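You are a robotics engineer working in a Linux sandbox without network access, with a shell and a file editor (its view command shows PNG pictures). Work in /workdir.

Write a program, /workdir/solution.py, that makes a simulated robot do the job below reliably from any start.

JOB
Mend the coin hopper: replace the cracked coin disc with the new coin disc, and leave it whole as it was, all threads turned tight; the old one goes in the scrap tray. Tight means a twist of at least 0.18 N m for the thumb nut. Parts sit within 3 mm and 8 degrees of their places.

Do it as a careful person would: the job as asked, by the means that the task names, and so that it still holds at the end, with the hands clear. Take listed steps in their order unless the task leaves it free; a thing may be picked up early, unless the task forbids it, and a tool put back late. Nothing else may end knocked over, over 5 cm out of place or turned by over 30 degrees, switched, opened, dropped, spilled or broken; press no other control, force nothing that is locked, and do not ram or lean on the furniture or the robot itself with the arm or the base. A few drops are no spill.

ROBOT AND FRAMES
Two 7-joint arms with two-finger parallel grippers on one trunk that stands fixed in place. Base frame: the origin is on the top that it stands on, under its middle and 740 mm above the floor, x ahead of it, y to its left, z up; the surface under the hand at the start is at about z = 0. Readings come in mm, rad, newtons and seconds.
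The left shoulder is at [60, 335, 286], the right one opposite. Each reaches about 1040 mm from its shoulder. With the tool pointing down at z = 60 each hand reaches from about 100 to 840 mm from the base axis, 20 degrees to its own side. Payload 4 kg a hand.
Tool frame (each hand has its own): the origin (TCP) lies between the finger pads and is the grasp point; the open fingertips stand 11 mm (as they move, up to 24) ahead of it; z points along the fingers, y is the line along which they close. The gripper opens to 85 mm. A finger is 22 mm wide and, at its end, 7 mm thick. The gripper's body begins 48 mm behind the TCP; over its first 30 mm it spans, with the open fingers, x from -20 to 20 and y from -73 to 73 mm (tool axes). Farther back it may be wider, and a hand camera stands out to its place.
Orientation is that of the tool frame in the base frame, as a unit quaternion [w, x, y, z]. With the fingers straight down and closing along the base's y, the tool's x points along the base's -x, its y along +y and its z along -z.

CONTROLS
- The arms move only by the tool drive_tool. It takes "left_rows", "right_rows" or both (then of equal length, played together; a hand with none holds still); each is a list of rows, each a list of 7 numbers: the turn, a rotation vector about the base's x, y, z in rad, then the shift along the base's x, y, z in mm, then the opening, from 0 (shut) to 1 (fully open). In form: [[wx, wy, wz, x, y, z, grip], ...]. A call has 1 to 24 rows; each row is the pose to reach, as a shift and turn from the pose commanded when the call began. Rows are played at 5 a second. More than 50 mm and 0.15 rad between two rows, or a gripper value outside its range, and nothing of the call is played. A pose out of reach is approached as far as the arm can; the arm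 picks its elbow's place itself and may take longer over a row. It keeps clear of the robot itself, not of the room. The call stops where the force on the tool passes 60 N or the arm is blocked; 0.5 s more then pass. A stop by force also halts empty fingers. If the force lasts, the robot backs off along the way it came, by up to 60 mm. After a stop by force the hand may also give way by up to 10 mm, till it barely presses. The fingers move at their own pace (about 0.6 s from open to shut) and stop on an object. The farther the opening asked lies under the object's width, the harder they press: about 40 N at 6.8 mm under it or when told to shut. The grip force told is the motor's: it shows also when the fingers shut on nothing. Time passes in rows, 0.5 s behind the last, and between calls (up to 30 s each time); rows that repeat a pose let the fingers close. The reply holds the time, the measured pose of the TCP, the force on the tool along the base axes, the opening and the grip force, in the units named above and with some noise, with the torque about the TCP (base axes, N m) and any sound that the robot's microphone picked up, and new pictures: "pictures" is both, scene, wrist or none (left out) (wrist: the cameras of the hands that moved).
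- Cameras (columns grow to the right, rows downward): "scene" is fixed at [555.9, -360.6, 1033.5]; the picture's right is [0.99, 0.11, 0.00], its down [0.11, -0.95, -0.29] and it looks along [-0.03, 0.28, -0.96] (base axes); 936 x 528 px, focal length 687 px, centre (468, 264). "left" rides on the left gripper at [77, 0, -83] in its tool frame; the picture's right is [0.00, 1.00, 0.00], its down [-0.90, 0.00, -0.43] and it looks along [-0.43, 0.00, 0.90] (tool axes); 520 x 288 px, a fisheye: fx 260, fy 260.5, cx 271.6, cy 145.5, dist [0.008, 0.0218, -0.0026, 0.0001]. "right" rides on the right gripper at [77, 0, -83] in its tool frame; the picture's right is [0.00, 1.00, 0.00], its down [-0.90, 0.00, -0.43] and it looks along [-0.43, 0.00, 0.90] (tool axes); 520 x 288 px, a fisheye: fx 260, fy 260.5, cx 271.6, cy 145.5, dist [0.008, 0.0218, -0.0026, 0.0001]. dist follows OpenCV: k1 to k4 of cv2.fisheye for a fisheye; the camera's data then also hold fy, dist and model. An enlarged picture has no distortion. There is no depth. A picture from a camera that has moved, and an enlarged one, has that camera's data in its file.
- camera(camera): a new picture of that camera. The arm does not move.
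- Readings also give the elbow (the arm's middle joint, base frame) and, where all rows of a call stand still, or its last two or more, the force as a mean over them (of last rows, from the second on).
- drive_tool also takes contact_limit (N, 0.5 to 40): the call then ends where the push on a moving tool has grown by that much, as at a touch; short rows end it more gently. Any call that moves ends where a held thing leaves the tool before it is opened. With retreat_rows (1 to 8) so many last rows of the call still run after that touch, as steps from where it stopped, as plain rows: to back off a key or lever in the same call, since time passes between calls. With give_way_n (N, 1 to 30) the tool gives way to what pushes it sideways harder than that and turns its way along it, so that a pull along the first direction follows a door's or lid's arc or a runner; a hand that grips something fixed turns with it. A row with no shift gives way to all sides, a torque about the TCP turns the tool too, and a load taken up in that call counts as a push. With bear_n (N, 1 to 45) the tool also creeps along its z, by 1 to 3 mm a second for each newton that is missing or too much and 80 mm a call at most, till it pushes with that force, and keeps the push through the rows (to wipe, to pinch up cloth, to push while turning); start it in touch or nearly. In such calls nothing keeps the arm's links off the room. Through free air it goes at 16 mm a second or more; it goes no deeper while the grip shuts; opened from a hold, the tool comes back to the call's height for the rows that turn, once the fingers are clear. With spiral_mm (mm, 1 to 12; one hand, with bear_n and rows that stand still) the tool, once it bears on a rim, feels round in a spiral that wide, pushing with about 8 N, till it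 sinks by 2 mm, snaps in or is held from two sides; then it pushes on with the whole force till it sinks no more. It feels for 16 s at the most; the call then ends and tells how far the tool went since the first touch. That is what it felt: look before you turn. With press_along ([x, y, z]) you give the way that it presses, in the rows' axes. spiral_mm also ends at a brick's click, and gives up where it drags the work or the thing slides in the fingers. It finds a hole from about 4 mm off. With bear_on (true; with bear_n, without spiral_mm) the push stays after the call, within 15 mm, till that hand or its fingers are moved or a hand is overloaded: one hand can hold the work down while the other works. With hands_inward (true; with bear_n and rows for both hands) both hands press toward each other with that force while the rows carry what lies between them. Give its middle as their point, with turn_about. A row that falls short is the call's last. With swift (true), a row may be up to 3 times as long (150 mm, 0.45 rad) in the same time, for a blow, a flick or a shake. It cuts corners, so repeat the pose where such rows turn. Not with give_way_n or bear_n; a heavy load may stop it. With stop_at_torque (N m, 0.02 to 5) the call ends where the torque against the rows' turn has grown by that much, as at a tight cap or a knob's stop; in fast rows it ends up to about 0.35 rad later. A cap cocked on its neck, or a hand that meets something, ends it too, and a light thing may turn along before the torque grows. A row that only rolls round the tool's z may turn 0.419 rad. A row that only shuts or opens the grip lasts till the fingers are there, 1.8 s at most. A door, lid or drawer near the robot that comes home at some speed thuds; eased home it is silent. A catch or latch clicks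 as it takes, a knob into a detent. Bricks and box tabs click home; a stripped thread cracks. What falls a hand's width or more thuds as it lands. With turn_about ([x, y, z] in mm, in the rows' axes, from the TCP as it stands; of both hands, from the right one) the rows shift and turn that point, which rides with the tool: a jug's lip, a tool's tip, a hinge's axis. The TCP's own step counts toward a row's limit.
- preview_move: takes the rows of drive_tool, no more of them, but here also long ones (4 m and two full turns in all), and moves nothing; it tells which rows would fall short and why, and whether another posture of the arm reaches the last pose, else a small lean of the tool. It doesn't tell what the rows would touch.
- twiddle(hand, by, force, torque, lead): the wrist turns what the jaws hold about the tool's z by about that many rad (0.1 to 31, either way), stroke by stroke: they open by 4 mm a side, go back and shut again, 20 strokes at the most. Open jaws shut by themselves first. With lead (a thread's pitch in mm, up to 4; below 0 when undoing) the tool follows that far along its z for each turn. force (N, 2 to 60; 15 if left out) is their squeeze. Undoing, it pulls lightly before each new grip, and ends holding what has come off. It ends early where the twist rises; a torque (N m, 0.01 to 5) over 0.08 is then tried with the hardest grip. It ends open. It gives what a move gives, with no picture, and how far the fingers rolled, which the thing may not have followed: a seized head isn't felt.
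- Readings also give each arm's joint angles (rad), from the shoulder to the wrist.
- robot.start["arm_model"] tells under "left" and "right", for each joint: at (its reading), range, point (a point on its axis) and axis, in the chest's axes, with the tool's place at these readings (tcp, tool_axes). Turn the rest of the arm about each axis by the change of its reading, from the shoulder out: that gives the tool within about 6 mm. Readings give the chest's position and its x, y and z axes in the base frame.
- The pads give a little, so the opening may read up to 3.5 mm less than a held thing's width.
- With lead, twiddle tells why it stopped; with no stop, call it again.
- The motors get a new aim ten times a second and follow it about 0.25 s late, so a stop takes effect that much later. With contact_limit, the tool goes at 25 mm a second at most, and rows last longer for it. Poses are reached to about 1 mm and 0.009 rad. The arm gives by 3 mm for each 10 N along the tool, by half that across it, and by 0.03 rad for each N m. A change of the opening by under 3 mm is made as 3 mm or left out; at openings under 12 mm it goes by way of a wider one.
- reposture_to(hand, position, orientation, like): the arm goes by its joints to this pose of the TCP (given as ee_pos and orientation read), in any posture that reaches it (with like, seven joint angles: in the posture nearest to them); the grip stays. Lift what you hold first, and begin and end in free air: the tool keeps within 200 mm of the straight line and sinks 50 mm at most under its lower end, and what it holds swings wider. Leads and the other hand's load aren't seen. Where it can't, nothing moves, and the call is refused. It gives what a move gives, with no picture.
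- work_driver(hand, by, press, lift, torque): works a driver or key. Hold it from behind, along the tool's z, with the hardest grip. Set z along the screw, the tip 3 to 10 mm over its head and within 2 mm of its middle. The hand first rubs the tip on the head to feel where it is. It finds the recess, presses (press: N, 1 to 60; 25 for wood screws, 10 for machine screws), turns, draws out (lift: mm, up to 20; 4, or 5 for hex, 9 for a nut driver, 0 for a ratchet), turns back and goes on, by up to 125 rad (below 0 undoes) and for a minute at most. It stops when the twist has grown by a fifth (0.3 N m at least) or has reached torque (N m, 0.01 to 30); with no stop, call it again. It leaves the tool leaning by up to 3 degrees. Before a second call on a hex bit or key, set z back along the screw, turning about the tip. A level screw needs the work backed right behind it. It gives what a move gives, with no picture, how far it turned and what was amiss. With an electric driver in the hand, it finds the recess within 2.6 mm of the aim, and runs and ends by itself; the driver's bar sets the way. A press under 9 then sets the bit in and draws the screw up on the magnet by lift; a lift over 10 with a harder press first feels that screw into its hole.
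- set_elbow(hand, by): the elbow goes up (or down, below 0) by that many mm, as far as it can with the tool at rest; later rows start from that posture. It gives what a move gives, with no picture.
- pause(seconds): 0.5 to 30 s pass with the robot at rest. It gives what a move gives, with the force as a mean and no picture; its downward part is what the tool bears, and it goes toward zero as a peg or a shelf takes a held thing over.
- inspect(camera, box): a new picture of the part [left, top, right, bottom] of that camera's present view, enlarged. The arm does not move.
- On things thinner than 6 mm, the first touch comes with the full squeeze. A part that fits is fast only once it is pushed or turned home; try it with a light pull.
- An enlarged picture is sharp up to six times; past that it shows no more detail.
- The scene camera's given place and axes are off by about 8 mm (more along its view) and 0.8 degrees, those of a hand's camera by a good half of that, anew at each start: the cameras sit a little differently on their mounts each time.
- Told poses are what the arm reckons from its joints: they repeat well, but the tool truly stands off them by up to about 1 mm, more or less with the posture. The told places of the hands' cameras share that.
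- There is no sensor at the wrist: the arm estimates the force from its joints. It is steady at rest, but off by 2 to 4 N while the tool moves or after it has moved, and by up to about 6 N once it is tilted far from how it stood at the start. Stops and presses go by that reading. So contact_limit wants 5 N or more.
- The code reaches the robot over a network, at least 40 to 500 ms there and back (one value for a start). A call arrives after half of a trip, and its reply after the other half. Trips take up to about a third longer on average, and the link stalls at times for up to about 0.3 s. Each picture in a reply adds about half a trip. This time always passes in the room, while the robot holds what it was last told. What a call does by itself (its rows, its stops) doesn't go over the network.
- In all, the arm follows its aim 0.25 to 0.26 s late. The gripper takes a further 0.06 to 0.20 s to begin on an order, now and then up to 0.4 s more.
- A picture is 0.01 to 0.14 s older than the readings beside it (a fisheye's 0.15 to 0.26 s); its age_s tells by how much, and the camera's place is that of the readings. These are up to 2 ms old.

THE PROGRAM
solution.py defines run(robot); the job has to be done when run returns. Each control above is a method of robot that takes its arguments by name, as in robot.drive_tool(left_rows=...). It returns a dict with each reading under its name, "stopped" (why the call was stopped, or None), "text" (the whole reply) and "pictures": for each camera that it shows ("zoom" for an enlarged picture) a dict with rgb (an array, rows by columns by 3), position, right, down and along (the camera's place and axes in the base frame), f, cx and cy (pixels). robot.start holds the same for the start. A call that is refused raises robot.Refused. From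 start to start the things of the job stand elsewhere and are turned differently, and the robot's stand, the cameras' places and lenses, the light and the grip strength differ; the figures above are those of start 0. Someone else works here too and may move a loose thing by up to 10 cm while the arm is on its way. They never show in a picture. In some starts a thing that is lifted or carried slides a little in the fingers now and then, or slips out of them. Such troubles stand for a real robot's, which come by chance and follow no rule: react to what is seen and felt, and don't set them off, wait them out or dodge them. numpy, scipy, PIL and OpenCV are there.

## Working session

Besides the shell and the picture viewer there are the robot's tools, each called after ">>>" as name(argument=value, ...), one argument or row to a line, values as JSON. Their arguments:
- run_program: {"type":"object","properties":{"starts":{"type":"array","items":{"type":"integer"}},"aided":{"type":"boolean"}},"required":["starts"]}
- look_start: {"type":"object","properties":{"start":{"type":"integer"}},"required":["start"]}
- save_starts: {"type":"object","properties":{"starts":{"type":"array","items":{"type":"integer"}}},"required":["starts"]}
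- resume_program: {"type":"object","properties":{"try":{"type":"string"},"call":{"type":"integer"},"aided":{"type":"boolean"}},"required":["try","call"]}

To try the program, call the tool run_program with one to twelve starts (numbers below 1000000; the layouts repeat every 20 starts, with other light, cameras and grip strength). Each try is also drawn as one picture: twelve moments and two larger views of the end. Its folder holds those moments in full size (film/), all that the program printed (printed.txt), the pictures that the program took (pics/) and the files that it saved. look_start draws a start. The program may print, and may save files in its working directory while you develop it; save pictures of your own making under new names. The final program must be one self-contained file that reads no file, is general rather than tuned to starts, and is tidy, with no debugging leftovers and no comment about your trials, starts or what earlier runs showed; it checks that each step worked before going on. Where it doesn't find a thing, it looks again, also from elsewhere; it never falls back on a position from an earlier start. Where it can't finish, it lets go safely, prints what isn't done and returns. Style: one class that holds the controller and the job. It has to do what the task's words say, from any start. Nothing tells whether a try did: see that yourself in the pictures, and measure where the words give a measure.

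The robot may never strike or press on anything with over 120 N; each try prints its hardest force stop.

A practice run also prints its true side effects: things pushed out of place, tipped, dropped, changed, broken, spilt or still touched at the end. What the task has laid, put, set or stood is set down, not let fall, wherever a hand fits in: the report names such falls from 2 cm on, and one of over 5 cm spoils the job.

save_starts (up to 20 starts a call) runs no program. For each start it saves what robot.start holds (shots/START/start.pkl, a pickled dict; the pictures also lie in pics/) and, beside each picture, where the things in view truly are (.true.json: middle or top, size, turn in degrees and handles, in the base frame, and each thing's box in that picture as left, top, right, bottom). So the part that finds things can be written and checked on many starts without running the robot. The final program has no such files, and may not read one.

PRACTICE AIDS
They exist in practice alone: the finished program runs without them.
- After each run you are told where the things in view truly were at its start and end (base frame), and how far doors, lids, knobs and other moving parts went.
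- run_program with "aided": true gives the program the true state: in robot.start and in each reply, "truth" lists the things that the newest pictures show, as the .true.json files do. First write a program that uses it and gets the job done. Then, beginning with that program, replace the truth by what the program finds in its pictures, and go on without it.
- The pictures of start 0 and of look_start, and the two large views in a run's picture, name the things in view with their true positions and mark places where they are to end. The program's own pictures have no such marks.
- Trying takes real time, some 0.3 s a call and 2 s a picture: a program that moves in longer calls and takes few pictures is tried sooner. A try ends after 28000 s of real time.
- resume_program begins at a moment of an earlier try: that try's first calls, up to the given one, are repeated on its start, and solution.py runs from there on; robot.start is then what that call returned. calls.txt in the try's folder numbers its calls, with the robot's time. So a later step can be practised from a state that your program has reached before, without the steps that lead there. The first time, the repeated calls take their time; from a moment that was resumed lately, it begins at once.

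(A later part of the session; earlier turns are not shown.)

```bash
cd /workdir && sed -n 1,480p src/50_job.py
```

```text
class HopperRepair:
    """Holds the controller, what is known of the bench, and the steps of the job."""

    def __init__(self, robot):
        self.robot = robot
        self.things = make_things()
        self.trunk = trunk_solids()
        self.cameras = {name: Record(lens=make_view(picture), correction=ORIGIN)
                        for name, picture in robot.start["pictures"].items()}
        self.arms = {name: Record(name=name, shoulder=np.array(place, float), side=-np.sign(place[1]),
                                  held=None, hold=None, opening=FULL_OPENING, calibrated=False)
                     for name, place in SHOULDER.items()}
        self.read(robot.start)
        for arm in self.arms.values():
            arm.mount, arm.aim = inv(arm.pose) @ self.cameras[arm.name].lens.told, arm.pose
        self.main = None
        self.snapped = False
        self.shunned = []

    # ------------------------------------------------------------ the job

    def run(self):
        things = self.things
        nuts = (things.first_nut, things.second_nut)
        steps = [("find the hopper", self.survey), ("calibrate the hand camera", self.prepare),
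                 ("find the new disc and the tray", self.find_spares)]
        steps += [(f"take off the {part.name}", self.take_off, part)
                  for part in (*nuts, things.bowl, things.cap, things.stirrer)]
        steps += [("lay the cracked disc in the scrap tray", self.scrap_old_disc)]
        steps += [(f"fit the {part.name}", self.put_on, part)
                  for part in (things.new, things.stirrer, things.cap, things.bowl, *nuts)]
        steps += [("clear the hands", self.withdraw)]
        for index, (title, step, *arguments) in enumerate(steps):
            try:
                self.attempt(title, step, arguments)
            except RuntimeError as trouble:
                self.let_go()
                print(f"Stopped: {trouble}. Not done:", "; ".join(s[0] for s in steps[index:]))
                return
        print("The hopper is mended.")

    def attempt(self, title, step, arguments):
        for number in range(7):
            try:
                if number:
                    self.recover()
                step(*arguments)
                print(f"Done: {title}.")
                return
            except (InterruptedError, self.robot.Refused) as trouble:
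                print(f"Trouble: {trouble}.")
        raise RuntimeError(f"too many tries to {title}")

    def survey(self):
        """Find the hopper and the leaflet, which also tells on which side the wall is."""
        hopper, leaflet = self.things.hopper, self.things.leaflet
        for roll in (None, 2.4, 0.8, -0.8, -2.4):
            for arm in self.arms.values() if roll else ():
                self.draw_in(arm, roll)
            views = {camera: self.picture(camera) for camera in ("scene", *self.arms)}
            for camera, view in views.items():
                if hopper.pose is None:
                    self.spot(hopper, camera, view, grid(600, 3) + (400, 0, 0))
            if hopper.pose is not None and self.spot_leaflet(views):
                if carry(inv(hopper.pose), leaflet.pose[:3, 3])[1] < 0:
                    hopper.pose = hopper.pose @ frame(yaw=TURN / 2)
                self.note_seats()
                return
        raise RuntimeError("the hopper or its leaflet can't be found")

    def note_seats(self):
        things = self.things
        offsets = {things.first_nut.name: STUD, things.second_nut.name: -STUD}
        for part in self.parts():
            part.seat = things.hopper.pose @ frame((offsets.get(part.name, 0), 0, SEAT[part.kind]))
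            if part is not things.new:
                part.pose, part.seated = part.seat, True

    def prepare(self):
        """Choose the arm for the hopper, and set the cameras right by what it measures there."""
        things = self.things
        if self.main is None:
            view = self.picture("scene")
            for thing in (things.new, things.tray):
                self.spot(thing, "scene", view, self.bench_places(thing))
            self.main = min(self.arms.values(), key=self.unfitness)
        before = things.hopper.pose
        self.park(self.other(self.main))
        self.calibrate(self.main, things.hopper)
        self.note_seats()
        if things.hopper.seen_by == "scene":
            slip, scene = things.hopper.pose @ inv(before), self.cameras["scene"]
            scene.correction = inv(scene.lens.told) @ slip @ scene.lens.told @ scene.correction
            for thing in (things.leaflet, things.new, things.tray):
                if thing.seen_by == "scene":
                    thing.pose = slip @ thing.pose

    def unfitness(self, arm):
        """How badly an arm is placed for the nuts, for the spares and for laying parts aside."""
        things = self.things
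        cost = sum(self.stroke_plan(arm, nut)[1] for nut in (things.first_nut, things.second_nut))
        for thing, penalty in ((things.new, 14), (things.tray, 7)):
            if thing.pose is not None:
                poses = upright_poses(arm, [thing.pose[:3, 3] + 80 * UP], np.arange(-2.4, 2.5, 0.8))
                cost += min(penalty, self.costs(arm, poses).min())
        places, solids = self.on_bench(grid(300, 30), 50), self.solids()
        handy = (distance(solids, places + 10 * UP) > 65) & (distance(solids, places + 220 * UP) > 110) \
            & (np.abs(norm((places - arm.shoulder)[:, :2], axis=1) - 490) < 190)
        return cost + 60 / (5 + handy.sum())

    def find_spares(self):
        for thing in (self.things.new, self.things.tray):
            if thing.pose is None:
                self.find(thing, self.main)

    def take_off(self, part):
        """Lay a part aside, and also any that has fallen onto something."""
        arm = self.main
        if part.seated:
            if part.kind == "nut":
                self.unscrew(part)
            else:
                self.take(part, [arm])
            self.set_aside(arm, arm)
        for stray in self.parts():
            if not stray.seated and not lies_flat(stray.pose) and self.take(stray, [arm], TILTS):
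                self.set_aside(arm, arm)

    def scrap_old_disc(self):
        """Bring the cracked disc to the tray; if need be, it is first handed on or stood up."""
        old = self.things.old
        for _ in range(5):
            if self.lies_in_tray(old):
                return
            arms = [self.main] if old.seated else self.arms.values()
            arm = self.take(old, arms, TILTS, self.tray_places())
            if arm is not None:
                self.lay_in_tray(arm)
            elif old.seated:
                self.set_aside(self.take(old, arms), self.other(self.main))
            elif lies_flat(old.pose) or not self.bring_near(old):
                raise RuntimeError("the cracked disc or the scrap tray is out of reach")
        if not self.lies_in_tray(old):
            raise InterruptedError("the cracked disc isn't in the tray")

    def lay_in_tray(self, arm):
        """Set the held part down in the tray, looking before and after whether that has moved."""
        tray = self.things.tray
        for _ in range(3):
            self.bring_over(arm, self.tray_places(), 45)
            if self.measure(tray, arm.name, 30):
                break
            self.find(tray, arm)
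        else:
            raise InterruptedError("the scrap tray isn't where it was seen")
        self.set_down(arm, self.bring_over(arm, self.tray_places(), 45))
        if not self.measure(tray, arm.name, 8):
            self.find(tray, arm)

    def tray_places(self):
        return [self.things.tray.pose @ frame(shift + TRAY_FLOOR * UP, yaw)
                for shift in grid(8, 8) for yaw in np.arange(18) * TURN / 18]

    def lies_in_tray(self, part):
        place = carry(inv(self.things.tray.pose), part.pose[:3, 3])
        return lies_flat(part.pose) and np.abs(place[:2]).max() < 25

    def put_on(self, part):
        seats = [part.seat @ frame(yaw=k * TURN / 4) for k in range(4 if part.kind == "disc" else 1)]
        if not part.fitted:
            self.fetch(part, [] if part.kind == "nut" else seats)
            if part.kind == "nut":
                self.start_nut(part)
            else:
                self.slide_on(part, seats)
            part.seated = part.fitted = True
        if part.kind == "nut":
            self.tighten(part)
        self.check_seated(part)

    def fetch(self, part, seats):
        """Get a part upright into the main hand."""
        for _ in range(6):
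            if self.take(part, [self.main], (0,), seats):
                return
            if not self.bring_near(part):
                break
        raise RuntimeError(f"the {part.name} is out of reach")

    def bring_near(self, part):
        """Lay a part that is far off or has fallen over handier; tells whether any arm could."""
        arm = self.take(part, self.arms.values(), TILTS)
        if arm is not None:
            self.set_aside(arm, self.main)
        return arm is not None

    def withdraw(self):
        self.travel(self.main, self.vantage(self.main, self.things.hopper.pose[:3, 3], 260))

    # ------------------------------------------------------------ fitting parts

    def slide_on(self, part, seats):
        """Lower a held part over the spindle or the studs; where it hangs up, try a little aside."""
        arm = self.main
        seat = self.bring_over(arm, seats, self.entry_height(part) + 12)
        self.snapped = False
        for x, y, turn in 1.2 * np.vstack([np.zeros((2, 3)), np.eye(3), -np.eye(3)]):
            self.check_hold(arm, 0.2)
            if self.enter(arm, seat @ frame((x, y, 0), turn / part.shape.radius)):
                break
        else:
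            raise InterruptedError(f"the {part.name} doesn't go down onto its seat")
        self.release(arm)
        part.seated = True
        if part.kind == "cap" and not self.snapped:
            self.snap_home(arm, part)

    def entry_height(self, part):
        """How far over its seat a part is free of what it sits on."""
        top = {"nut": STUD_TOP, "bowl": SEAT["cap"] + 19}.get(part.kind, PIN_TOP)
        return top - SEAT[part.kind]

    def enter(self, arm, seat):
        """Lower the held part onto its seat by feel, or else draw it back; tells whether it sits.

        The bowl isn't pressed to find its way in: held by its wall, it would tip.
        """
        part, goal = arm.held, seat @ inv(arm.hold)
        ready = raised(goal, (STUD_TOP if part.kind in ("bowl", "nut") else PIN_TOP) + 3 - seat[2, 3])

        def sits():
            return (arm.pose @ arm.hold - seat)[2, 3] < (3.5 if part.kind == "cap" else 2)

        self.settle(arm, ready, 0.35)
        self.lower(arm, raised(goal, -3), 7)
        for force in (10, 16):
            if not sits() and part.kind != "bowl":
                self.play(arm, [arm.aim] * 2, bear_n=force, spiral_mm=4, press_along=[0, 0, -1])
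        if not sits():
            self.slide(arm, raised(ready, 10), 6, rest=1)
        return sits()

    def snap_home(self, arm, cap):
        """Press the cap home with shut fingertips, as that can take more than a grip holds."""
        touch = arm.aim.copy()
        touch[:3, 3] = cap.seat[:3, 3] + (cap.shape.height + FINGERTIP) * UP
        self.set_jaws(arm, 0)
        self.slide(arm, raised(touch, 10), rest=1)
        self.lower(arm, raised(touch, -4), 7)
        for force in (20, 32, 45):
            if not self.snapped:
                self.play(arm, [arm.aim] * 5, bear_n=force)
        self.slide(arm, raised(touch, HOVER - 16), 15)
        self.set_jaws(arm, cap.opening)
        if not self.snapped:
            raise InterruptedError("the cap doesn't snap home")

    def check_seated(self, part):
        arm = self.main
        if gap(arm.pose, part.seat) > 170:
            self.travel(arm, self.vantage(arm, part.seat[:3, 3], 110))
        part.pose = part.seat
        if not self.measure(part, arm.name, 3, LOOSE):
            part.lost, part.seated, part.fitted = True, False, False
            raise InterruptedError(f"the {part.name} isn't seen on its seat")
        miss = (part.pose - part.seat)[:3, 3]
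        if norm(miss[:2]) > 2.2 or miss[2] > 2 or lean_of(part.pose) > 0.07:
            part.fitted = part.kind == "nut"
            raise InterruptedError(f"the {part.name} doesn't sit right")

    # ------------------------------------------------------------ the thumb nuts

    def stroke_plan(self, arm, nut):
        """How far the hand may roll either way on a nut, and the cost; rolling swings the elbow."""
        plans = []
        for half in (1.6, 1.0, 0.6):
            poses = upright_poses(arm, [nut.seat[:3, 3] + 36 * UP], np.linspace(-half, half, 13))
            swing = 0.25 + 0.55 * half
            cost = self.costs(arm, poses, nut.opening, (-swing, swing), skip=self.assembly()).max()
            plans.append((half, cost + 3 / half))
        return min(plans, key=lambda plan: plan[1])

    def grip_on_stud(self, nut, roll):
        """The hand turns a nut at one height all along its thread, just clear of the bowl."""
        height = SEAT["nut"] + THREAD_TURNS * PITCH + nut.tips + FINGERTIP
        return upright_poses(self.main, [(*nut.pose[:2, 3], height)], [roll])[0]

    def stroke(self, arm, nut, angle, opening, sink=None):
        """Set the jaws, then roll them about the nut's axis, along the thread's lead."""
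        arm.opening = opening
        axis = frame(nut.seat[:3, 3])
        rise = PITCH * angle / TURN if sink is None else -sink
        off_axis = norm((arm.aim - axis)[:2, 3])
        count = math.ceil(abs(angle) / np.clip(1.2 / (off_axis + 0.1), 0.148, 0.4))
        return self.play(arm, [axis @ frame(rise * share * UP, angle * share) @ inv(axis) @ arm.aim
                               for share in (0, *np.arange(1, count + 1) / count, 1)])

    def swing_back(self, arm, nut, roll):
        """Let go of a nut on its stud and roll the open hand round it."""
        arm.opening = nut.opening
        now = self.coordinates(arm)[3]
        rolls = np.linspace(now, roll, math.ceil(abs(roll - now) / 0.4) + 1)
        self.play(arm, [arm.aim] + [self.grip_on_stud(nut, each) for each in (*rolls, roll)])
        self.trim(arm)

    def holds_fast(self, arm):
        """Pull lightly at what the hand grips."""
        start, aim = arm.pose, arm.aim
        self.slide(arm, raised(aim, 6), 2.5, contact_limit=9)
        fast = (arm.pose - start)[2, 3] < 2.5
        if fast:
            self.slide(arm, aim)
        return fast

    def reach_for_nut(self, nut):
        """Bring the open fingers round a nut on its stud, with the hand midway in its roll."""
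        arm = self.main
        self.travel(arm, raised(self.grip_on_stud(nut, 0), HOVER), nut.opening)
        if not self.measure(nut, arm.name, 4, LOOSE):
            raise InterruptedError(f"the {nut.name} isn't seen on its stud")
        nut.seat = frame((*nut.pose[:2, 3], SEAT["nut"]))
        nut.pose = raised(nut.seat, max(0, nut.pose[2, 3] - SEAT["nut"] - 0.6))
        self.descend(arm, self.grip_on_stud(nut, 0))

    def unscrew(self, nut):
        arm = self.main
        half = self.stroke_plan(arm, nut)[0]
        self.reach_for_nut(nut)
        while True:
            self.swing_back(arm, nut, -half)
            self.stroke(arm, nut, 2 * half, 0)
            self.check_grip(arm, nut)
            nut.pose = raised(nut.pose, PITCH * 2 * half / TURN)
            turns = (nut.pose - nut.seat)[2, 3] / PITCH
            if turns > THREAD_TURNS - 0.3 and not self.holds_fast(arm):
                break
            if turns > THREAD_TURNS + 2:
                raise InterruptedError(f"the {nut.name} doesn't come off")
        arm.held, arm.hold, nut.seated = nut, inv(grip_on(nut, 0, 0)), False
        self.slide(arm, raised(arm.aim, 14))

    def start_nut(self, nut):
        """Set a held nut on its stud and turn it till the thread has taken."""
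        arm = self.main
        half = self.stroke_plan(arm, nut)[0]
        rest = nut.seat[:3, 3] + THREAD_TURNS * PITCH * UP
        tool = upright_poses(arm, [rest], [0])[0]
        self.bring_over(arm, [frame(rest, yaw_of(tool @ arm.hold))], 24)
        self.stroke(arm, nut, half, 0, 0)
        self.check_hold(arm, 0.05)
        if not self.enter(arm, frame(rest, yaw_of(arm.pose @ arm.hold))):
            raise InterruptedError(f"the {nut.name} doesn't go onto its stud")
        for _ in range(3):
            self.stroke(arm, nut, -2 * half, 0, 1 + PITCH * 2 * half / TURN)
            if self.holds_fast(arm):
                nut.pose, arm.held = frame(rest - UP * PITCH * 2 * half / TURN), None
                return self.set_jaws(arm, nut.opening)
            self.lower(arm, raised(arm.aim, -9), 7)
            self.stroke(arm, nut, 2 * half, 0, 0)
        raise InterruptedError(f"the thread of the {nut.name} doesn't take")

    def tighten(self, nut):
        """Run a nut down with a light grip, then turn it with the hardest till that slips."""
        arm = self.main
        half = self.stroke_plan(arm, nut)[0]
        if gap(arm.pose, self.grip_on_stud(nut, 0)) > 6:
            self.reach_for_nut(nut)
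        tight_rounds = 0
        for _ in range(math.ceil((THREAD_TURNS + 3) * TURN / (2 * half))):
            left = (nut.pose - nut.seat)[2, 3]
            self.swing_back(arm, nut, half)
            if left > 0.1 * PITCH:
                self.stroke(arm, nut, -2 * half, nut.width - 5)
                self.check_grip(arm, nut)
                nut.pose = raised(nut.seat, max(0, left - PITCH * 2 * half / TURN))
                continue
            self.stroke(arm, nut, -2 * half, 0, 0)
            self.check_grip(arm, nut)
            tight_rounds += self.bears_twist(arm, nut)
            if tight_rounds == 2:
                return self.slide(arm, raised(arm.aim, HOVER), rest=1)
        raise InterruptedError(f"the {nut.name} doesn't get tight")

    def bears_twist(self, arm, nut):
        """Whether a nut resists with more than the twist asked for.

        The twist is the torque that goes as the jaws open. It swings as the fingers ride over the
        nut's ribs, so it is tried at several places.
        """
        self.swing_back(arm, nut, 0.5)
        for _ in range(9):
            self.stroke(arm, nut, -0.11, 0, 0)
            gripping = arm.torque[2]
            self.set_jaws(arm, nut.opening)
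            if gripping - arm.torque[2] > 1.2 * TIGHT:
                return True
        return False

    # ------------------------------------------------------------ picking and placing

    def take(self, part, arms, tilts=(0,), places=()):
        """Pick a part up so that it can be put at one of the places; gives the arm, if any can."""
        for _ in range(6):
            arm, grip = self.choose_grip(part, arms, tilts, places)
            if arm is None:
                if part.seated and not places:
                    raise RuntimeError(f"the {part.name} is out of reach")
                return None
            expected = part.pose
            if not arm.calibrated:
                self.calibrate(arm, part)
            self.travel(arm, raised(part.pose @ grip, HOVER), part.opening)
            if not self.measure(part, arm.name, 3 if part.seated else 14):
                if part.seated:
                    raise InterruptedError(f"the {part.name} isn't seen on the hopper")
                self.find(part, arm, lost=True)
            elif gap(expected, part.pose) < 10 and norm(turn_between(expected, part.pose)) < 0.2:
                break
        else:
            raise InterruptedError(f"the {part.name} isn't where it was seen")
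        self.descend(arm, part.pose @ grip)
        self.set_jaws(arm, 0)
        self.check_grip(arm, part)
        arm.held, arm.hold = part, inv(arm.pose) @ part.pose
        if part.seated:
            self.lift_off(arm, part)
        else:
            self.slide(arm, raised(arm.aim, 25 if part.pose[2, 3] < 2 else HOVER), 20)
        return arm

    def lift_off(self, arm, part):
        """Draw a part straight up from the hopper, noting exactly where it sat."""
        things = self.things
        if part is things.cap and gap(part.pose, part.seat) < 1.5:
            for mate in (things.new, things.old, things.stirrer, things.cap):
                mate.seat = frame((*part.pose[:2, 3], SEAT[mate.kind]), yaw_of(mate.seat))
        start = arm.aim
        self.slide(arm, raised(start, 18), 4)
        part.seated = False
        self.slide(arm, raised(start, self.entry_height(part) + 14), 14)
        self.check_hold(arm, 0.6)

    def choose_grip(self, part, arms, tilts, places):
        part.opening, part.width = (part.rescue if needs_rescue(part, part.pose) else part).jaws
        best = (np.inf, None, None)
        skip = self.assembly() if part.seated else [part]
        lift = max(HOVER, self.entry_height(part) + 14 if part.seated else 0)
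        for arm in arms:
            for tilt in tilts:
                grips = grips_from_above(part, part.pose, tilt, askew=len(tilts) > 1)
                if not len(grips):
                    continue
                costs = self.dip_costs(arm, part.pose @ grips, part.opening, skip, lift) \
                    + 30 * abs(tilt) + 12 * (arm is not self.main)
                if costs.min() >= best[0]:
                    continue
                if len(places) > 4:
                    costs += self.place_costs(arm, part, inv(grips[0]), places).min()
                elif places:
                    costs += [self.place_costs(arm, part, inv(grip), places).min() for grip in grips]
                number = self.cheapest(arm, raised(part.pose @ grips, HOVER),
                                       np.where(costs < best[0], costs, np.inf), part.opening)
                if number is not None:
                    best = (costs[number], arm, grips[number])
        return best[1:]

    def place_costs(self, arm, part, hold, places):
        on_hopper = places[0][2, 3] > 30
        skip = [part, *self.assembly()] if on_hopper else [part]
        lift = self.entry_height(part) + 12 if on_hopper else 0
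        return self.dip_costs(arm, np.array(places) @ inv(hold), part.opening, skip, max(HOVER, lift))

    def dip_costs(self, arm, poses, opening, skip, lift):
        """The cost of coming straight down to each of some poses."""
        return np.maximum(self.costs(arm, poses, opening, skip=skip),
                          self.costs(arm, raised(poses, lift), opening, skip=skip))

    def bring_over(self, arm, places, height, extra=0):
```

```bash
cd /workdir && sed -n 481,1005p src/50_job.py
```

```text
        """Carry the held part to some height over the handiest of some places, and tell which."""
        poses = np.array(places) @ inv(arm.hold)
        costs = self.place_costs(arm, arm.held, arm.hold, places) + extra \
            + 0.5 * np.abs(coordinates_of(arm, poses)[:, 3] - self.coordinates(arm)[3])
        number = self.cheapest(arm, raised(poses, height), costs, arm.opening)
        if number is None:
            raise InterruptedError(f"the {arm.held.name} can't be put down as it is held")
        self.travel(arm, raised(poses[number], height))
        return places[number]

    def set_aside(self, arm, taker):
        """Set the held part down on a free place of the bench, in easy reach of the next taker.

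        A place where the part doesn't come to rest is shunned at the next try.
        """
        part = arm.held
        solids = [*self.solids([part]), *self.shunned,
                  block(self.things.tray.pose, (-63, -63, 0), (63, 63, 35))]
        points = self.on_bench(grid(500, 24), part.shape.radius + 50)
        cramped = crowding(distance(solids, points + 10 * UP) - min(part.shape.radius, 52))
        points, cramped = points[cramped < np.inf], cramped[cramped < np.inf]
        way, inward = points - part.seat[:3, 3], (self.things.hopper.pose - part.seat)[:3, 3]
        away = norm(way, axis=1) / 60 + 5 * (unit(way)[:, :2] @ inward[:2] > 55) \
            + (np.maximum(0, 200 - distance(solids, points + 200 * UP)) / 60) ** 2
        for worker in (arm,) if taker is arm else (arm, taker):
            radius = norm((points - worker.shoulder)[:, :2], axis=1)
            poses = upright_poses(worker, points + (part.tips + FINGERTIP) * UP, (-1.2, 0, 1.2))
            costs = self.dip_costs(worker, poses, part.opening, [part], HOVER).reshape(-1, 3).min(1)
            away += (np.maximum(0, np.abs(radius - 490) - 120) / 40) ** 2 + np.minimum(costs, 300)
        order, posture = np.argsort(away + cramped)[:60], resting(part, arm.hold)
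        places = [frame(point, math.atan2(*(point - arm.shoulder)[1::-1]) + roll) @ posture
                  for point in points[order] for roll in np.arange(-2.4, 2.5, 0.6)]
        room = distance(solids, np.array([carry(place, outline(part)) for place in places])).min(1)
        extra = np.repeat(away[order], 9) + crowding(room)
        if not lies_flat(posture) and not part.rescue:
            extra += np.min([self.place_costs(taker, part, inv(grip), places)
                             for tilt in (-TURN / 8, TURN / 8)
                             for grip in grips_from_above(part, posture, tilt)], axis=0)
        place = self.bring_over(arm, places, 25, extra)
        self.shunned.append(drum(frame(place[:3, 3]), 20, 0, 1))
        self.set_down(arm, place)
        self.shunned.clear()

    def set_down(self, arm, place):
        part = arm.held
        self.check_hold(arm, 0.6)
        goal = place @ inv(arm.hold)
        self.slide(arm, raised(goal, 9), 12, contact_limit=9)
        if not any(self.lower(arm, raised(goal, -depth), limit) and (arm.pose - goal)[2, 3] < 3
                   for depth, limit in ((4, 6), (9, 9))):
            raise InterruptedError(f"the {part.name} doesn't come to rest where it should")
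        self.release(arm)
        part.pose = place
        if not self.measure(part, arm.name, 8):
            self.find(part, arm, lost=True)

    def release(self, arm):
        part, arm.held = arm.held, None
        part.pose = arm.pose @ arm.hold
        self.set_jaws(arm, part.opening)
        self.slide(arm, raised(backed(arm.aim, 28), HOVER - 28), 22, rest=2)
        self.trim(arm)

    def descend(self, arm, goal):
        """Bring the open fingers down round a part, feeling for anything in the way."""
        self.slide(arm, backed(goal, 28), rest=1)
        self.trim(arm)
        if self.lower(arm, goal, 8) and self.lower(arm, goal, 12):
            raise InterruptedError("the fingers met something on their way down")
        self.settle(arm, goal, 1)

    def check_grip(self, arm, part):
        if not part.width - 3 < arm.width < part.width + 3:
            raise InterruptedError(f"the fingers aren't on the {part.name} as they should be")

    def check_hold(self, arm, most_lean):
        """Measure how the held part lies in the fingers."""
        part = arm.held
        view = self.zoom(arm.name, arm.pose @ arm.hold, part, 6) or self.picture(arm.name)
        tool = view.told @ inv(arm.mount)
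        freedom = (2, 2, 3, 0.03, 0.03, 0.1)
        found = fit(view, part.shape, tool @ arm.hold, freedom, 2)
        if found.share < 0.6:
            pivots = [tool @ frame((0, 0, 18)) @ motion([0, 0, 0, 0, angle, 0]) @ frame((0, 0, -18))
                      @ arm.hold for angle in np.arange(-0.6, 0.61, 0.1)]
            poses = [turned for pose in pivots for turned in turned_copies(part.shape, pose, 0.2)]
            offsets = grid(12, 1.5)[:, [0, 2, 1]] @ tool[:3, :3].T
            found = max([found] + [fit(view, part.shape, pose, freedom, 2)
                                   for pose in search(view, part.shape, poses, offsets, 1.5)],
                        key=lambda result: result.share)
        if found.share < 0.45:
            raise InterruptedError(f"the {part.name} isn't seen in the fingers")
        before, arm.hold = arm.hold, inv(tool) @ found.pose
        if lean_of(inv(before) @ arm.hold) > most_lean:
            raise InterruptedError(f"the {part.name} has slid in the fingers")

    # ------------------------------------------------------------ troubles

    def recover(self):
        """Free the hands, and find whatever has gone astray."""
        for arm in self.arms.values():
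            if arm.held is None and arm.opening < 30:
                self.set_jaws(arm, np.clip(arm.width + 8, 35, FULL_OPENING))
            if arm.pose[2, 3] < 160:
                self.slide(arm, raised(arm.pose, min(60, 165 - arm.pose[2, 3])), 15)
            if arm.held is not None:
                self.set_aside(arm, self.main)
        for part in self.parts():
            if part.lost and not self.find_on_hopper(part):
                self.find(part, self.main, lost=True)

    def find_on_hopper(self, part):
        """Look whether a part that was lost over its seat has fallen back onto it."""
        arm = self.main
        if norm((part.pose - part.seat)[:2, 3]) > 20:
            return False
        if gap(arm.pose, part.seat) > 170:
            self.travel(arm, self.vantage(arm, part.seat[:3, 3], 110))
        for height in range(0, self.entry_height(part) + 1, 12):
            pose = frame(part.seat[:3, 3] + height * UP, yaw_of(part.pose))
            found = self.sight(part, arm.name, pose, 8, LOOSE)[1]
            if found and found.share > 0.6 and norm((found.pose - part.seat)[:2, 3]) < 5:
                part.pose, part.seated, part.lost = found.pose, True, False
                return True
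        return False

    def let_go(self):
        """End safely: nothing held, and the hands lifted clear."""
        for action in (self.recover, self.recover, self.withdraw) if self.main else ():
            try:
                action()
            except (InterruptedError, RuntimeError, self.robot.Refused) as trouble:
                print(f"Trouble: {trouble}.")

    # ------------------------------------------------------------ looking

    def picture(self, camera):
        reply = self.robot.camera(camera=camera)
        return self.view_of(camera, reply["pictures"][camera])

    def view_of(self, camera, picture):
        view = make_view(picture, self.cameras[camera].correction)
        if camera in self.arms:
            arm = self.arms[camera]
            view.hidden = finger_blocks(view.told @ inv(arm.mount), arm.width)
        return view

    def zoom(self, camera, pose, thing, margin):
        """An enlarged picture of a thing at a pose, or None if that lies out of the camera's view."""
        lens = self.cameras[camera].lens
        told = self.arms[camera].pose @ self.arms[camera].mount if camera in self.arms else lens.told
        points = carry(pose, thing.shape.edges[::3, :3])
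        points = (points[:, None] + margin * np.vstack([np.eye(3), -np.eye(3)])).reshape(-1, 3)
        pixels = project(lens, points, told @ self.cameras[camera].correction)
        if inside(lens, pixels).mean() < 0.4:
            return None
        size = np.array(lens.rgb.shape[1::-1])
        box = np.r_[np.maximum(pixels.min(0) - 3, 0), np.minimum(pixels.max(0) + 4, size - 1)]
        reply = self.robot.inspect(camera=camera, box=[int(value) for value in box])
        return self.view_of(camera, reply["pictures"]["zoom"])

    def sight(self, thing, camera, pose, reach, freedom):
        """A close look for a thing within some reach of a pose: the view and the fit, if good."""
        view = self.zoom(camera, pose, thing, reach + 3)
        if view is None:
            return None, None
        for arm in self.arms.values():
            if arm.held is not None:
                view.hidden += [placed(solid, arm.pose @ arm.hold) for solid in arm.held.bulk]
        found = locate(view, thing.shape, pose, reach, freedom)
        good = found.share > (0.58 if freedom is TUMBLED else 0.45) and found.shown > 0.25
        return view, found if good else None

    def measure(self, thing, camera, reach, freedom=LYING):
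        """Set a thing's pose right by a close look; tells whether it is there."""
        if not thing.seated and not lies_flat(thing.pose):
            freedom = TUMBLED
        found = self.sight(thing, camera, thing.pose, reach, freedom)[1]
        if found:
            thing.pose = found.pose
        return found is not None

    def spot(self, thing, camera, view, places):
        """Look for a thing among places in a wide picture, and make sure of it in a close one."""
        things, shape, step = self.things, thing.shape, max(3, thing.shape.step)
        reach, freedom = (14, TUMBLED) if thing.lost else (9, ROUGH)
        others = self.solids([thing, things.bowl]) if thing.lost else bulk_of(things.leaflet)
        places = coloured_places(view, thing, places, [things.leaflet, things.tray, *self.parts()])
        places = in_sight(view, places, others)
        poses = turned_copies(shape, frame(yaw=0 if thing.pose is None else yaw_of(thing.pose)))
        for guess in search(view, shape, poses, places, step, 3, 40):
            close, found = self.sight(thing, camera, guess, reach, freedom)
            if not found or thing is things.hopper and found.share < 0.62:
                continue
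            floor = lowest(shape, found.pose) if thing.lost and camera != "scene" else guess[2, 3]
            pose = grounded(close, shape, found.pose, floor if floor > 8 else 0)
            if distance(others, carry(pose, shape.height / 2 * UP)) > 4:
                thing.pose, thing.seen_by, thing.lost = pose, camera, False
                return True
        return False

    def spot_leaflet(self, views):
        """Look for the leaflet on either side of the hopper, and trust the best view of it."""
        leaflet, shape = self.things.leaflet, self.things.leaflet.shape
        sides = [turned_copies(shape, self.things.hopper.pose @ frame(yaw=yaw) @ frame((0, 170, 0)), 0.4)
                 for yaw in (0, TURN / 2)]
        fits = [(fit(view, shape, pose, ROUGH, 7), camera) for camera, view in views.items()
                for poses in sides for pose in search(view, shape, poses, grid(200, 5), 5)]
        best, camera = max(fits, key=lambda entry: entry[0].share ** 2 * entry[0].shown)
        if best.share > 0.55 and best.shown > 0.3:
            leaflet.pose, leaflet.seen_by = grounded(views[camera], shape, best.pose), camera
        return leaflet.pose is not None

    def bench_places(self, thing):
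        """Where a thing could lie: beside all that is known or, if it is lost, on the hopper."""
        offsets = grid(750, 3)
        offsets[(np.abs(offsets[:, :2]) < BODY[:2]).all(1), 2] = BODY[2] if thing.lost else 0
        places, skip = self.on_bench(offsets, 0), [thing, self.things.bowl, *self.assembly()[1:]]
        return places[distance(self.solids(skip), places + 12 * UP) > 6]

    def on_bench(self, offsets, margin):
        within = ((offsets[:, :2] > BENCH[0] + margin) & (offsets[:, :2] < BENCH[1] - margin)).all(1)
        return carry(self.things.hopper.pose, offsets[within])

    def find(self, thing, arm, lost=False):
        """Search the bench for a thing: from where the hand is, from the scene, then from above."""
        hopper, thing.lost = self.things.hopper, lost
        places = self.bench_places(thing)
        posts = self.on_bench(grid(500, 220), 120)
        last = (hopper.pose if thing.pose is None else thing.pose)[:3, 3] * (1, 1, 0)
        posts = [None, last, *posts[np.argsort(norm(posts - last, axis=1))]]
        for number, post in enumerate(posts):
            if post is not None:
                pose = self.vantage(arm, post, 240)
                if pose is None:
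                    continue
                self.travel(arm, pose, 0 if arm.held else FULL_OPENING)
            for camera in (arm.name, "scene") if number < 4 else (arm.name,):
                if self.spot(thing, camera, self.picture(camera), places):
                    return
        raise RuntimeError(f"the {thing.name} can't be found")

    def vantage(self, arm, point, height, rolls=np.arange(-2.4, 2.5, 0.8), aside=0):
        """A pose from which the hand camera has a good view of a point, if there is one."""
        points = [point + offset + UP * height * share
                  for offset in grid(200, 40) for share in (1, 0.8, 1.25)]
        poses = upright_poses(arm, points, rolls)
        seen = np.array([carry(inv(pose), point) for pose in poses])
        ahead, across = ((seen[:, :2] - (77, 0)) / (seen[:, 2:] + 83)).T
        costs = ((ahead + 0.3) / 0.22) ** 2 + ((across - aside) / 0.2) ** 2 \
            + 8 * np.abs(seen[:, 2] / height - 1) + self.costs(arm, poses, FULL_OPENING)
        costs[(ahead > -0.08) | (ahead < -0.95) | (np.abs(across) > 0.85)] = np.inf
        number = self.cheapest(arm, poses, costs, FULL_OPENING)
        return None if number is None else poses[number]

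    def calibrate(self, arm, thing):
        """Find how the hand camera truly sits, from views of one thing with the hand rolled round."""
        camera, sightings = self.cameras[arm.name], []
        way = -1 if self.coordinates(arm)[3] < 0 else 1
        views = ((2.2, 1.0, 0.15), (0.75, 0.65, -0.15), (-0.75, 1.0, -0.15), (-2.2, 0.65, 0.15))
        for roll, share, aside in views:
            pose = self.vantage(arm, thing.pose[:3, 3] + UP * thing.shape.height * 0.7, 170 * share,
                                way * roll + np.array([0, -0.35, 0.35]), aside)
            if pose is None:
                continue
            self.travel(arm, pose, FULL_OPENING)
            view, found = self.sight(thing, arm.name, thing.pose, 16 if sightings else 50, LOOSE)
            if found:
                sightings.append((view.told, inv(view.pose) @ found.pose))
                camera.correction, thing.pose, misfit = solve_hand_eye(sightings, thing.pose, thing.shape)
        if len(sightings) < 2 or misfit > 6:
            raise InterruptedError(f"the views of the {thing.name} are too few or don't agree")
        arm.calibrated = True

    # ------------------------------------------------------------ keeping clear

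    def parts(self):
        return [thing for thing in vars(self.things).values() if thing.width]

    def assembly(self):
        return [self.things.hopper] + [part for part in self.parts() if part.seated]

    def other(self, arm):
        return self.arms["left" if arm.name == "right" else "right"]

    def solids(self, skip=()):
        """All that stands on the bench, but for what is skipped or held."""
        skip = [thing.name for thing in (*skip, *(arm.held for arm in self.arms.values())) if thing]
        solids = self.trunk + [solid for thing in vars(self.things).values()
                               if thing.name not in skip for solid in bulk_of(thing)]
        if self.things.leaflet.pose is not None:
            wall = BENCH[1, 1]
            solids.append(block(self.things.hopper.pose, (-1500, wall, 0), (1500, wall + 500, 1000)))
        return solids

    def arm_solids(self, arm):
        wrist = carry(arm.pose, (0, 0, -HAND))
        return [rod(arm.shoulder, arm.elbow, 52), rod(arm.elbow, wrist, 52)] \
            + [block(arm.pose, ball[:3], ball[:3], ball[3]) for ball in hand_balls(arm.width)]

    def clearance(self, arm, poses, solids, opening, swings=(-0.5, 0.5), load=()):
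        """The room round each ball of arm, hand and load; fingers and load need less of it."""
        middles, radii = body_balls(arm, poses, opening, swings, load)
        room = distance(solids, middles) - radii
        return np.where(radii > 20, np.minimum(room, middles[..., 2] - radii + 10), 1.6 * room)

    def costs(self, arm, poses, opening=36, swings=(-0.5, 0.5), skip=()):
        """How awkward poses are: cramped, near the end of the reach or far rolled."""
        reach = reach_left(arm, poses)
        costs = np.full(len(poses), np.inf)
        if (reach > 0).any():
            poses = poses[reach > 0]
            room = self.clearance(arm, poses, self.solids(skip), opening, swings).min(1)
            rolls = coordinates_of(arm, poses)[:, 3]
            costs[reach > 0] = np.where(room > 2, (np.maximum(0, 45 - room) / 9) ** 2, np.inf) \
                + (np.maximum(0, 45 - reach[reach > 0]) / 18) ** 2 + (rolls / 2) ** 2
        return costs

    def cheapest(self, arm, poses, costs, opening):
        """The number of the cheapest pose, if any; a tight way adds to it and to those like it."""
        tolls, tried = np.zeros(len(poses)), {}
        for _ in range(12):
            number = np.argmin(costs + tolls)
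            if number in tried or not np.isfinite(costs[number] + tolls[number]):
                break
            route = self.route(arm, poses[number], opening)
            unlike = np.abs(poses - poses[number])
            alike = (unlike[:, :3, 3].max(1) < 65) & (unlike[:, :3, :3].max((1, 2)) < 0.8)
            tolls[alike] = (max(0, route.lack - 4) / 4) ** 2 if route else np.inf
            tried[number] = costs[number] + tolls[number]
        return min((number for number in tried if np.isfinite(tried[number])), key=tried.get,
                   default=None)

    def park(self, arm, busy=()):
        """Lift an arm out of the way of the other's work on the hopper and at other poses."""
        things = self.things
        places = [thing.pose[:3, 3] * (1, 1, 0) + 150 * UP
                  for thing in (things.first_nut, things.second_nut, things.new, things.tray)
                  if thing.pose is not None]
        self.unwind(arm)
        self.go_aloft(arm, [*upright_poses(self.other(arm), places, [0]), *busy])

    def go_aloft(self, arm, busy):
        """Lift a hand to a place near by that is clear of the other arm at some poses."""
        other = self.other(arm)
        work = body_balls(other, np.array(busy), 60, (-0.9, 0.9))[0].reshape(-1, 3)
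        roll = np.clip(self.coordinates(arm)[3], -2.6, 2.6)
        poses = poses_at(arm, np.array([(bearing, FOREARM + 80, PARKED, roll, 0, 0)
                                        for bearing in np.arange(-1.5, 1.55, 0.1)]))
        middles = body_balls(arm, poses, arm.opening, (0,))[0]
        apart = norm(middles[:, :, None] - work, axis=-1).min((1, 2))
        costs = self.costs(arm, poses, arm.opening, (-0.15, 0.15)) \
            + (np.maximum(0, 300 - apart) / 40) ** 2 \
            + norm(poses[:, :3, 3] - arm.pose[:3, 3], axis=1) / 200
        self.raise_elbow(arm, 25)
        for pose in poses[costs.argsort()][:np.isfinite(costs).sum()]:
            route = self.route(arm, pose, arm.opening, self.arm_solids(other))
            if route:
                self.take_route(arm, route, arm.opening)
                return self.raise_elbow(arm, 25)
        raise InterruptedError(f"the {arm.name} arm can't make way")

    def unwind(self, arm):
        """Turn the joints of a shoulder back if they have gone round."""
        if arm.joints[1] > 0 and abs(arm.joints[2]) < 2.2:
            return
        self.go_aloft(arm, [self.other(arm).pose])
        bearing, _, _, roll = self.coordinates(arm)[:4] * arm.side
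        self.read(self.robot.reposture_to(
            hand=arm.name, position=arm.pose[:3, 3].tolist(),
            orientation=np.roll(Rotation.from_matrix(arm.pose[:3, :3]).as_quat(), 1).tolist(),
            like=[float(bearing), 0.25, 0, 1.3, 0, 1.6, float(roll)]))
        arm.aim = arm.pose

    def draw_in(self, arm, roll):
        """Lift a hand and draw it in towards its shoulder, which is safe on an unknown bench."""
        now = self.coordinates(arm)
        high = np.array([now[0], min(now[1], 540), PARKED, *now[3:]])
        self.follow(arm, leg_poses(arm, now, high))
        self.follow(arm, leg_poses(arm, high, np.array([now[0], 320, PARKED, roll, 0, 0])), rest=2)

    # ------------------------------------------------------------ moving

    def coordinates(self, arm):
        """The hand's present coordinates; the last joint tells how far round it has rolled."""
        now = coordinates_of(arm, arm.pose[None])[0]
        joint = arm.joints[6] * arm.side
        now[3] = joint + wrap(now[3] - joint)
        return now

    def travel(self, arm, goal, opening=None):
        """Go to a pose through free air, once the other arm is out of the way."""
        if goal is None:
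            raise InterruptedError("there is no place for the hand")
        self.unwind(arm)
        other, opening = self.other(arm), arm.opening if opening is None else opening
        room = self.clearance(arm, np.array([goal, raised(goal, 100)]), self.arm_solids(other), 60)
        if other.pose[2, 3] < PARKED - 50 or room.min() < 50:
            self.park(other, [goal])
        route = self.route(arm, goal, opening, self.arm_solids(other))
        barred = None if route else self.route(arm, goal, opening)
        if barred:
            self.park(other, [goal, *np.vstack(barred.legs)[::3]])
            route = self.route(arm, goal, opening, self.arm_solids(other))
        if not route:
            raise InterruptedError("there is no clear way for the arm")
        self.take_route(arm, route, opening)

    def take_route(self, arm, route, opening):
        """Follow a route; the jaws open only on its last leg."""
        arm.opening = min(opening, arm.opening)
        for leg in route.legs[:-1]:
            self.follow(arm, leg, route.most_roll)
        arm.opening = opening
        self.follow(arm, route.legs[-1], route.most_roll, rest=2)

    def route(self, arm, goal, opening, obstacles=()):
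        """The lowest way with room enough, or else the one that lacks the least, if there is any."""
        solids, opening = [*self.solids(), *obstacles], max(arm.width, opening)
        load = carry(arm.hold, outline(arm.held)) if arm.held else ()

        def room(poses, swing):
            return np.c_[self.clearance(arm, poses, solids, opening, (-swing, swing), load),
                         20 * reach_left(arm, poses) + 30].min(0)

        ends = np.array([arm.pose, goal])
        needed, wanted = np.minimum(2, room(ends, 0.1) - 5), np.minimum(25, room(ends, 0.5) - 2)
        best = None
        for corners in ways(self.coordinates(arm), coordinates_of(arm, goal[None])[0]):
            legs = [leg_poses(arm, *pair) for pair in zip(corners, corners[1:])
                    if np.abs(np.subtract(*pair) * (400, 1, 1, 100, 100, 100)).max() > 0.3]
            poses = np.vstack([[arm.pose], *legs, [goal]])
            poses = np.vstack([poses, (poses[1:] + poses[:-1]) / 2])
            lack = (wanted - room(poses, 0.5)).max()
            if (not best or lack < best.lack - 3) and (room(poses, 0.1) > needed).all():
                roomy = (room(poses, 1.1) > wanted).all()
                best = Record(legs=legs or [[goal]], most_roll=1.4 if roomy else 0.55, lack=lack)
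                if lack < 0:
                    break
        return best

    def follow(self, arm, poses, most_roll=0.55, rest=0):
        """Pass through poses, raising the elbow again wherever rolling the hand has swung it."""
        batch = []
        for number, pose in enumerate(poses, 1):
            batch.append(pose)
            rolled = wrap(coordinates_of(arm, pose[None])[0, 3] - self.coordinates(arm)[3])
            if number == len(poses) or len(batch) == 20 or abs(rolled) > most_roll:
                self.play(arm, batch + [pose] * rest * (number == len(poses)))
                self.raise_elbow(arm)
                self.trim(arm)
                batch = []

    def raise_elbow(self, arm, slack=60):
        """Bring the elbow back to the top of its circle, where it has swung aside."""
        for _ in range(3):
            (angle, radius), before = elbow_swing(arm), arm.elbow
            if abs(angle) * radius > slack:
                self.read(self.robot.set_elbow(hand=arm.name, by=300))
            if norm(arm.elbow - before) < 5:
                return

    def slide(self, arm, goal, step=42, rest=0, **options):
        """Go straight to a pose."""
        count = math.ceil(max(gap(arm.aim, goal) / step, norm(turn_between(arm.aim, goal)) / 0.13))
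        count = min(max(count, 1), 24 - rest)
        poses = between(arm.aim, goal, np.arange(1, count + 1) / count)
        return self.play(arm, poses + [goal] * rest, **options)

    def lower(self, arm, goal, limit):
        """Go down to a pose by feel; tells whether something has held the hand up."""
        stopped = self.slide(arm, goal, 4, contact_limit=limit)["stopped"]
        if not stopped and (arm.pose - goal)[2, 3] < 1.8:
            return False
        self.ease(arm)
        return True

    def ease(self, arm):
        """Take the push off a hand that is held up."""
        if (arm.pose - arm.aim)[2, 3] > 1:
            self.play(arm, [raised(arm.aim, (arm.pose - arm.aim)[2, 3] - 0.3)])

    def settle(self, arm, goal, tolerance):
        """Go to a pose close by, and correct what the arm falls short."""
        for _ in range(4):
            if gap(arm.pose, goal) > tolerance or norm(turn_between(arm.pose, goal)) > 0.015:
                self.slide(arm, goal, 12, rest=1)
                self.trim(arm)

    def trim(self, arm):
        """In free air, count a part of what the hand is off its aim as lasting."""
        arm.aim = between(arm.aim, arm.pose, [0.4])[0]

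    def set_jaws(self, arm, opening):
        arm.opening = opening
        self.play(arm, [arm.aim])

    def play(self, arm, poses, **options):
        """Pass through poses, and notice a lost part or a stop that wasn't asked for."""
        rows = [[*turn_between(arm.aim, pose), *(pose - arm.aim)[:3, 3], arm.opening / FULL_OPENING]
                for pose in poses]
        reply = self.read(self.robot.drive_tool(**{f"{arm.name}_rows": np.array(rows).tolist()},
                                                **options))
        self.snapped |= "snap" in str(reply.get("heard"))
        short = "out of reach" in reply["text"]
        arm.aim = arm.pose if reply["stopped"] or short or "bear_n" in options else poses[-1]
        part = arm.held
        if part is not None and arm.width < max(2, part.width - 8):
            arm.held, part.pose, part.seated, part.lost = None, arm.pose @ arm.hold, False, True
            raise InterruptedError(f"the {part.name} slipped out of the fingers")
        if short or reply["stopped"] and not options:
            raise InterruptedError(reply["stopped"] or f"the {arm.name} arm falls short")
        return reply

    def read(self, reply):
        for name, arm in self.arms.items():
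            w, x, y, z = reply[f"{name}_orientation"]
            arm.pose = motion([*reply[f"{name}_ee_pos"], *Rotation.from_quat([x, y, z, w]).as_rotvec()])
            arm.width, arm.torque = reply[f"{name}_grip_width"], reply[f"{name}_torque"]
            arm.joints, arm.elbow = reply[f"{name}_joint angles"], np.array(reply[f"{name}_elbow"])
        return reply


def run(robot):
    HopperRepair(robot).run()
```

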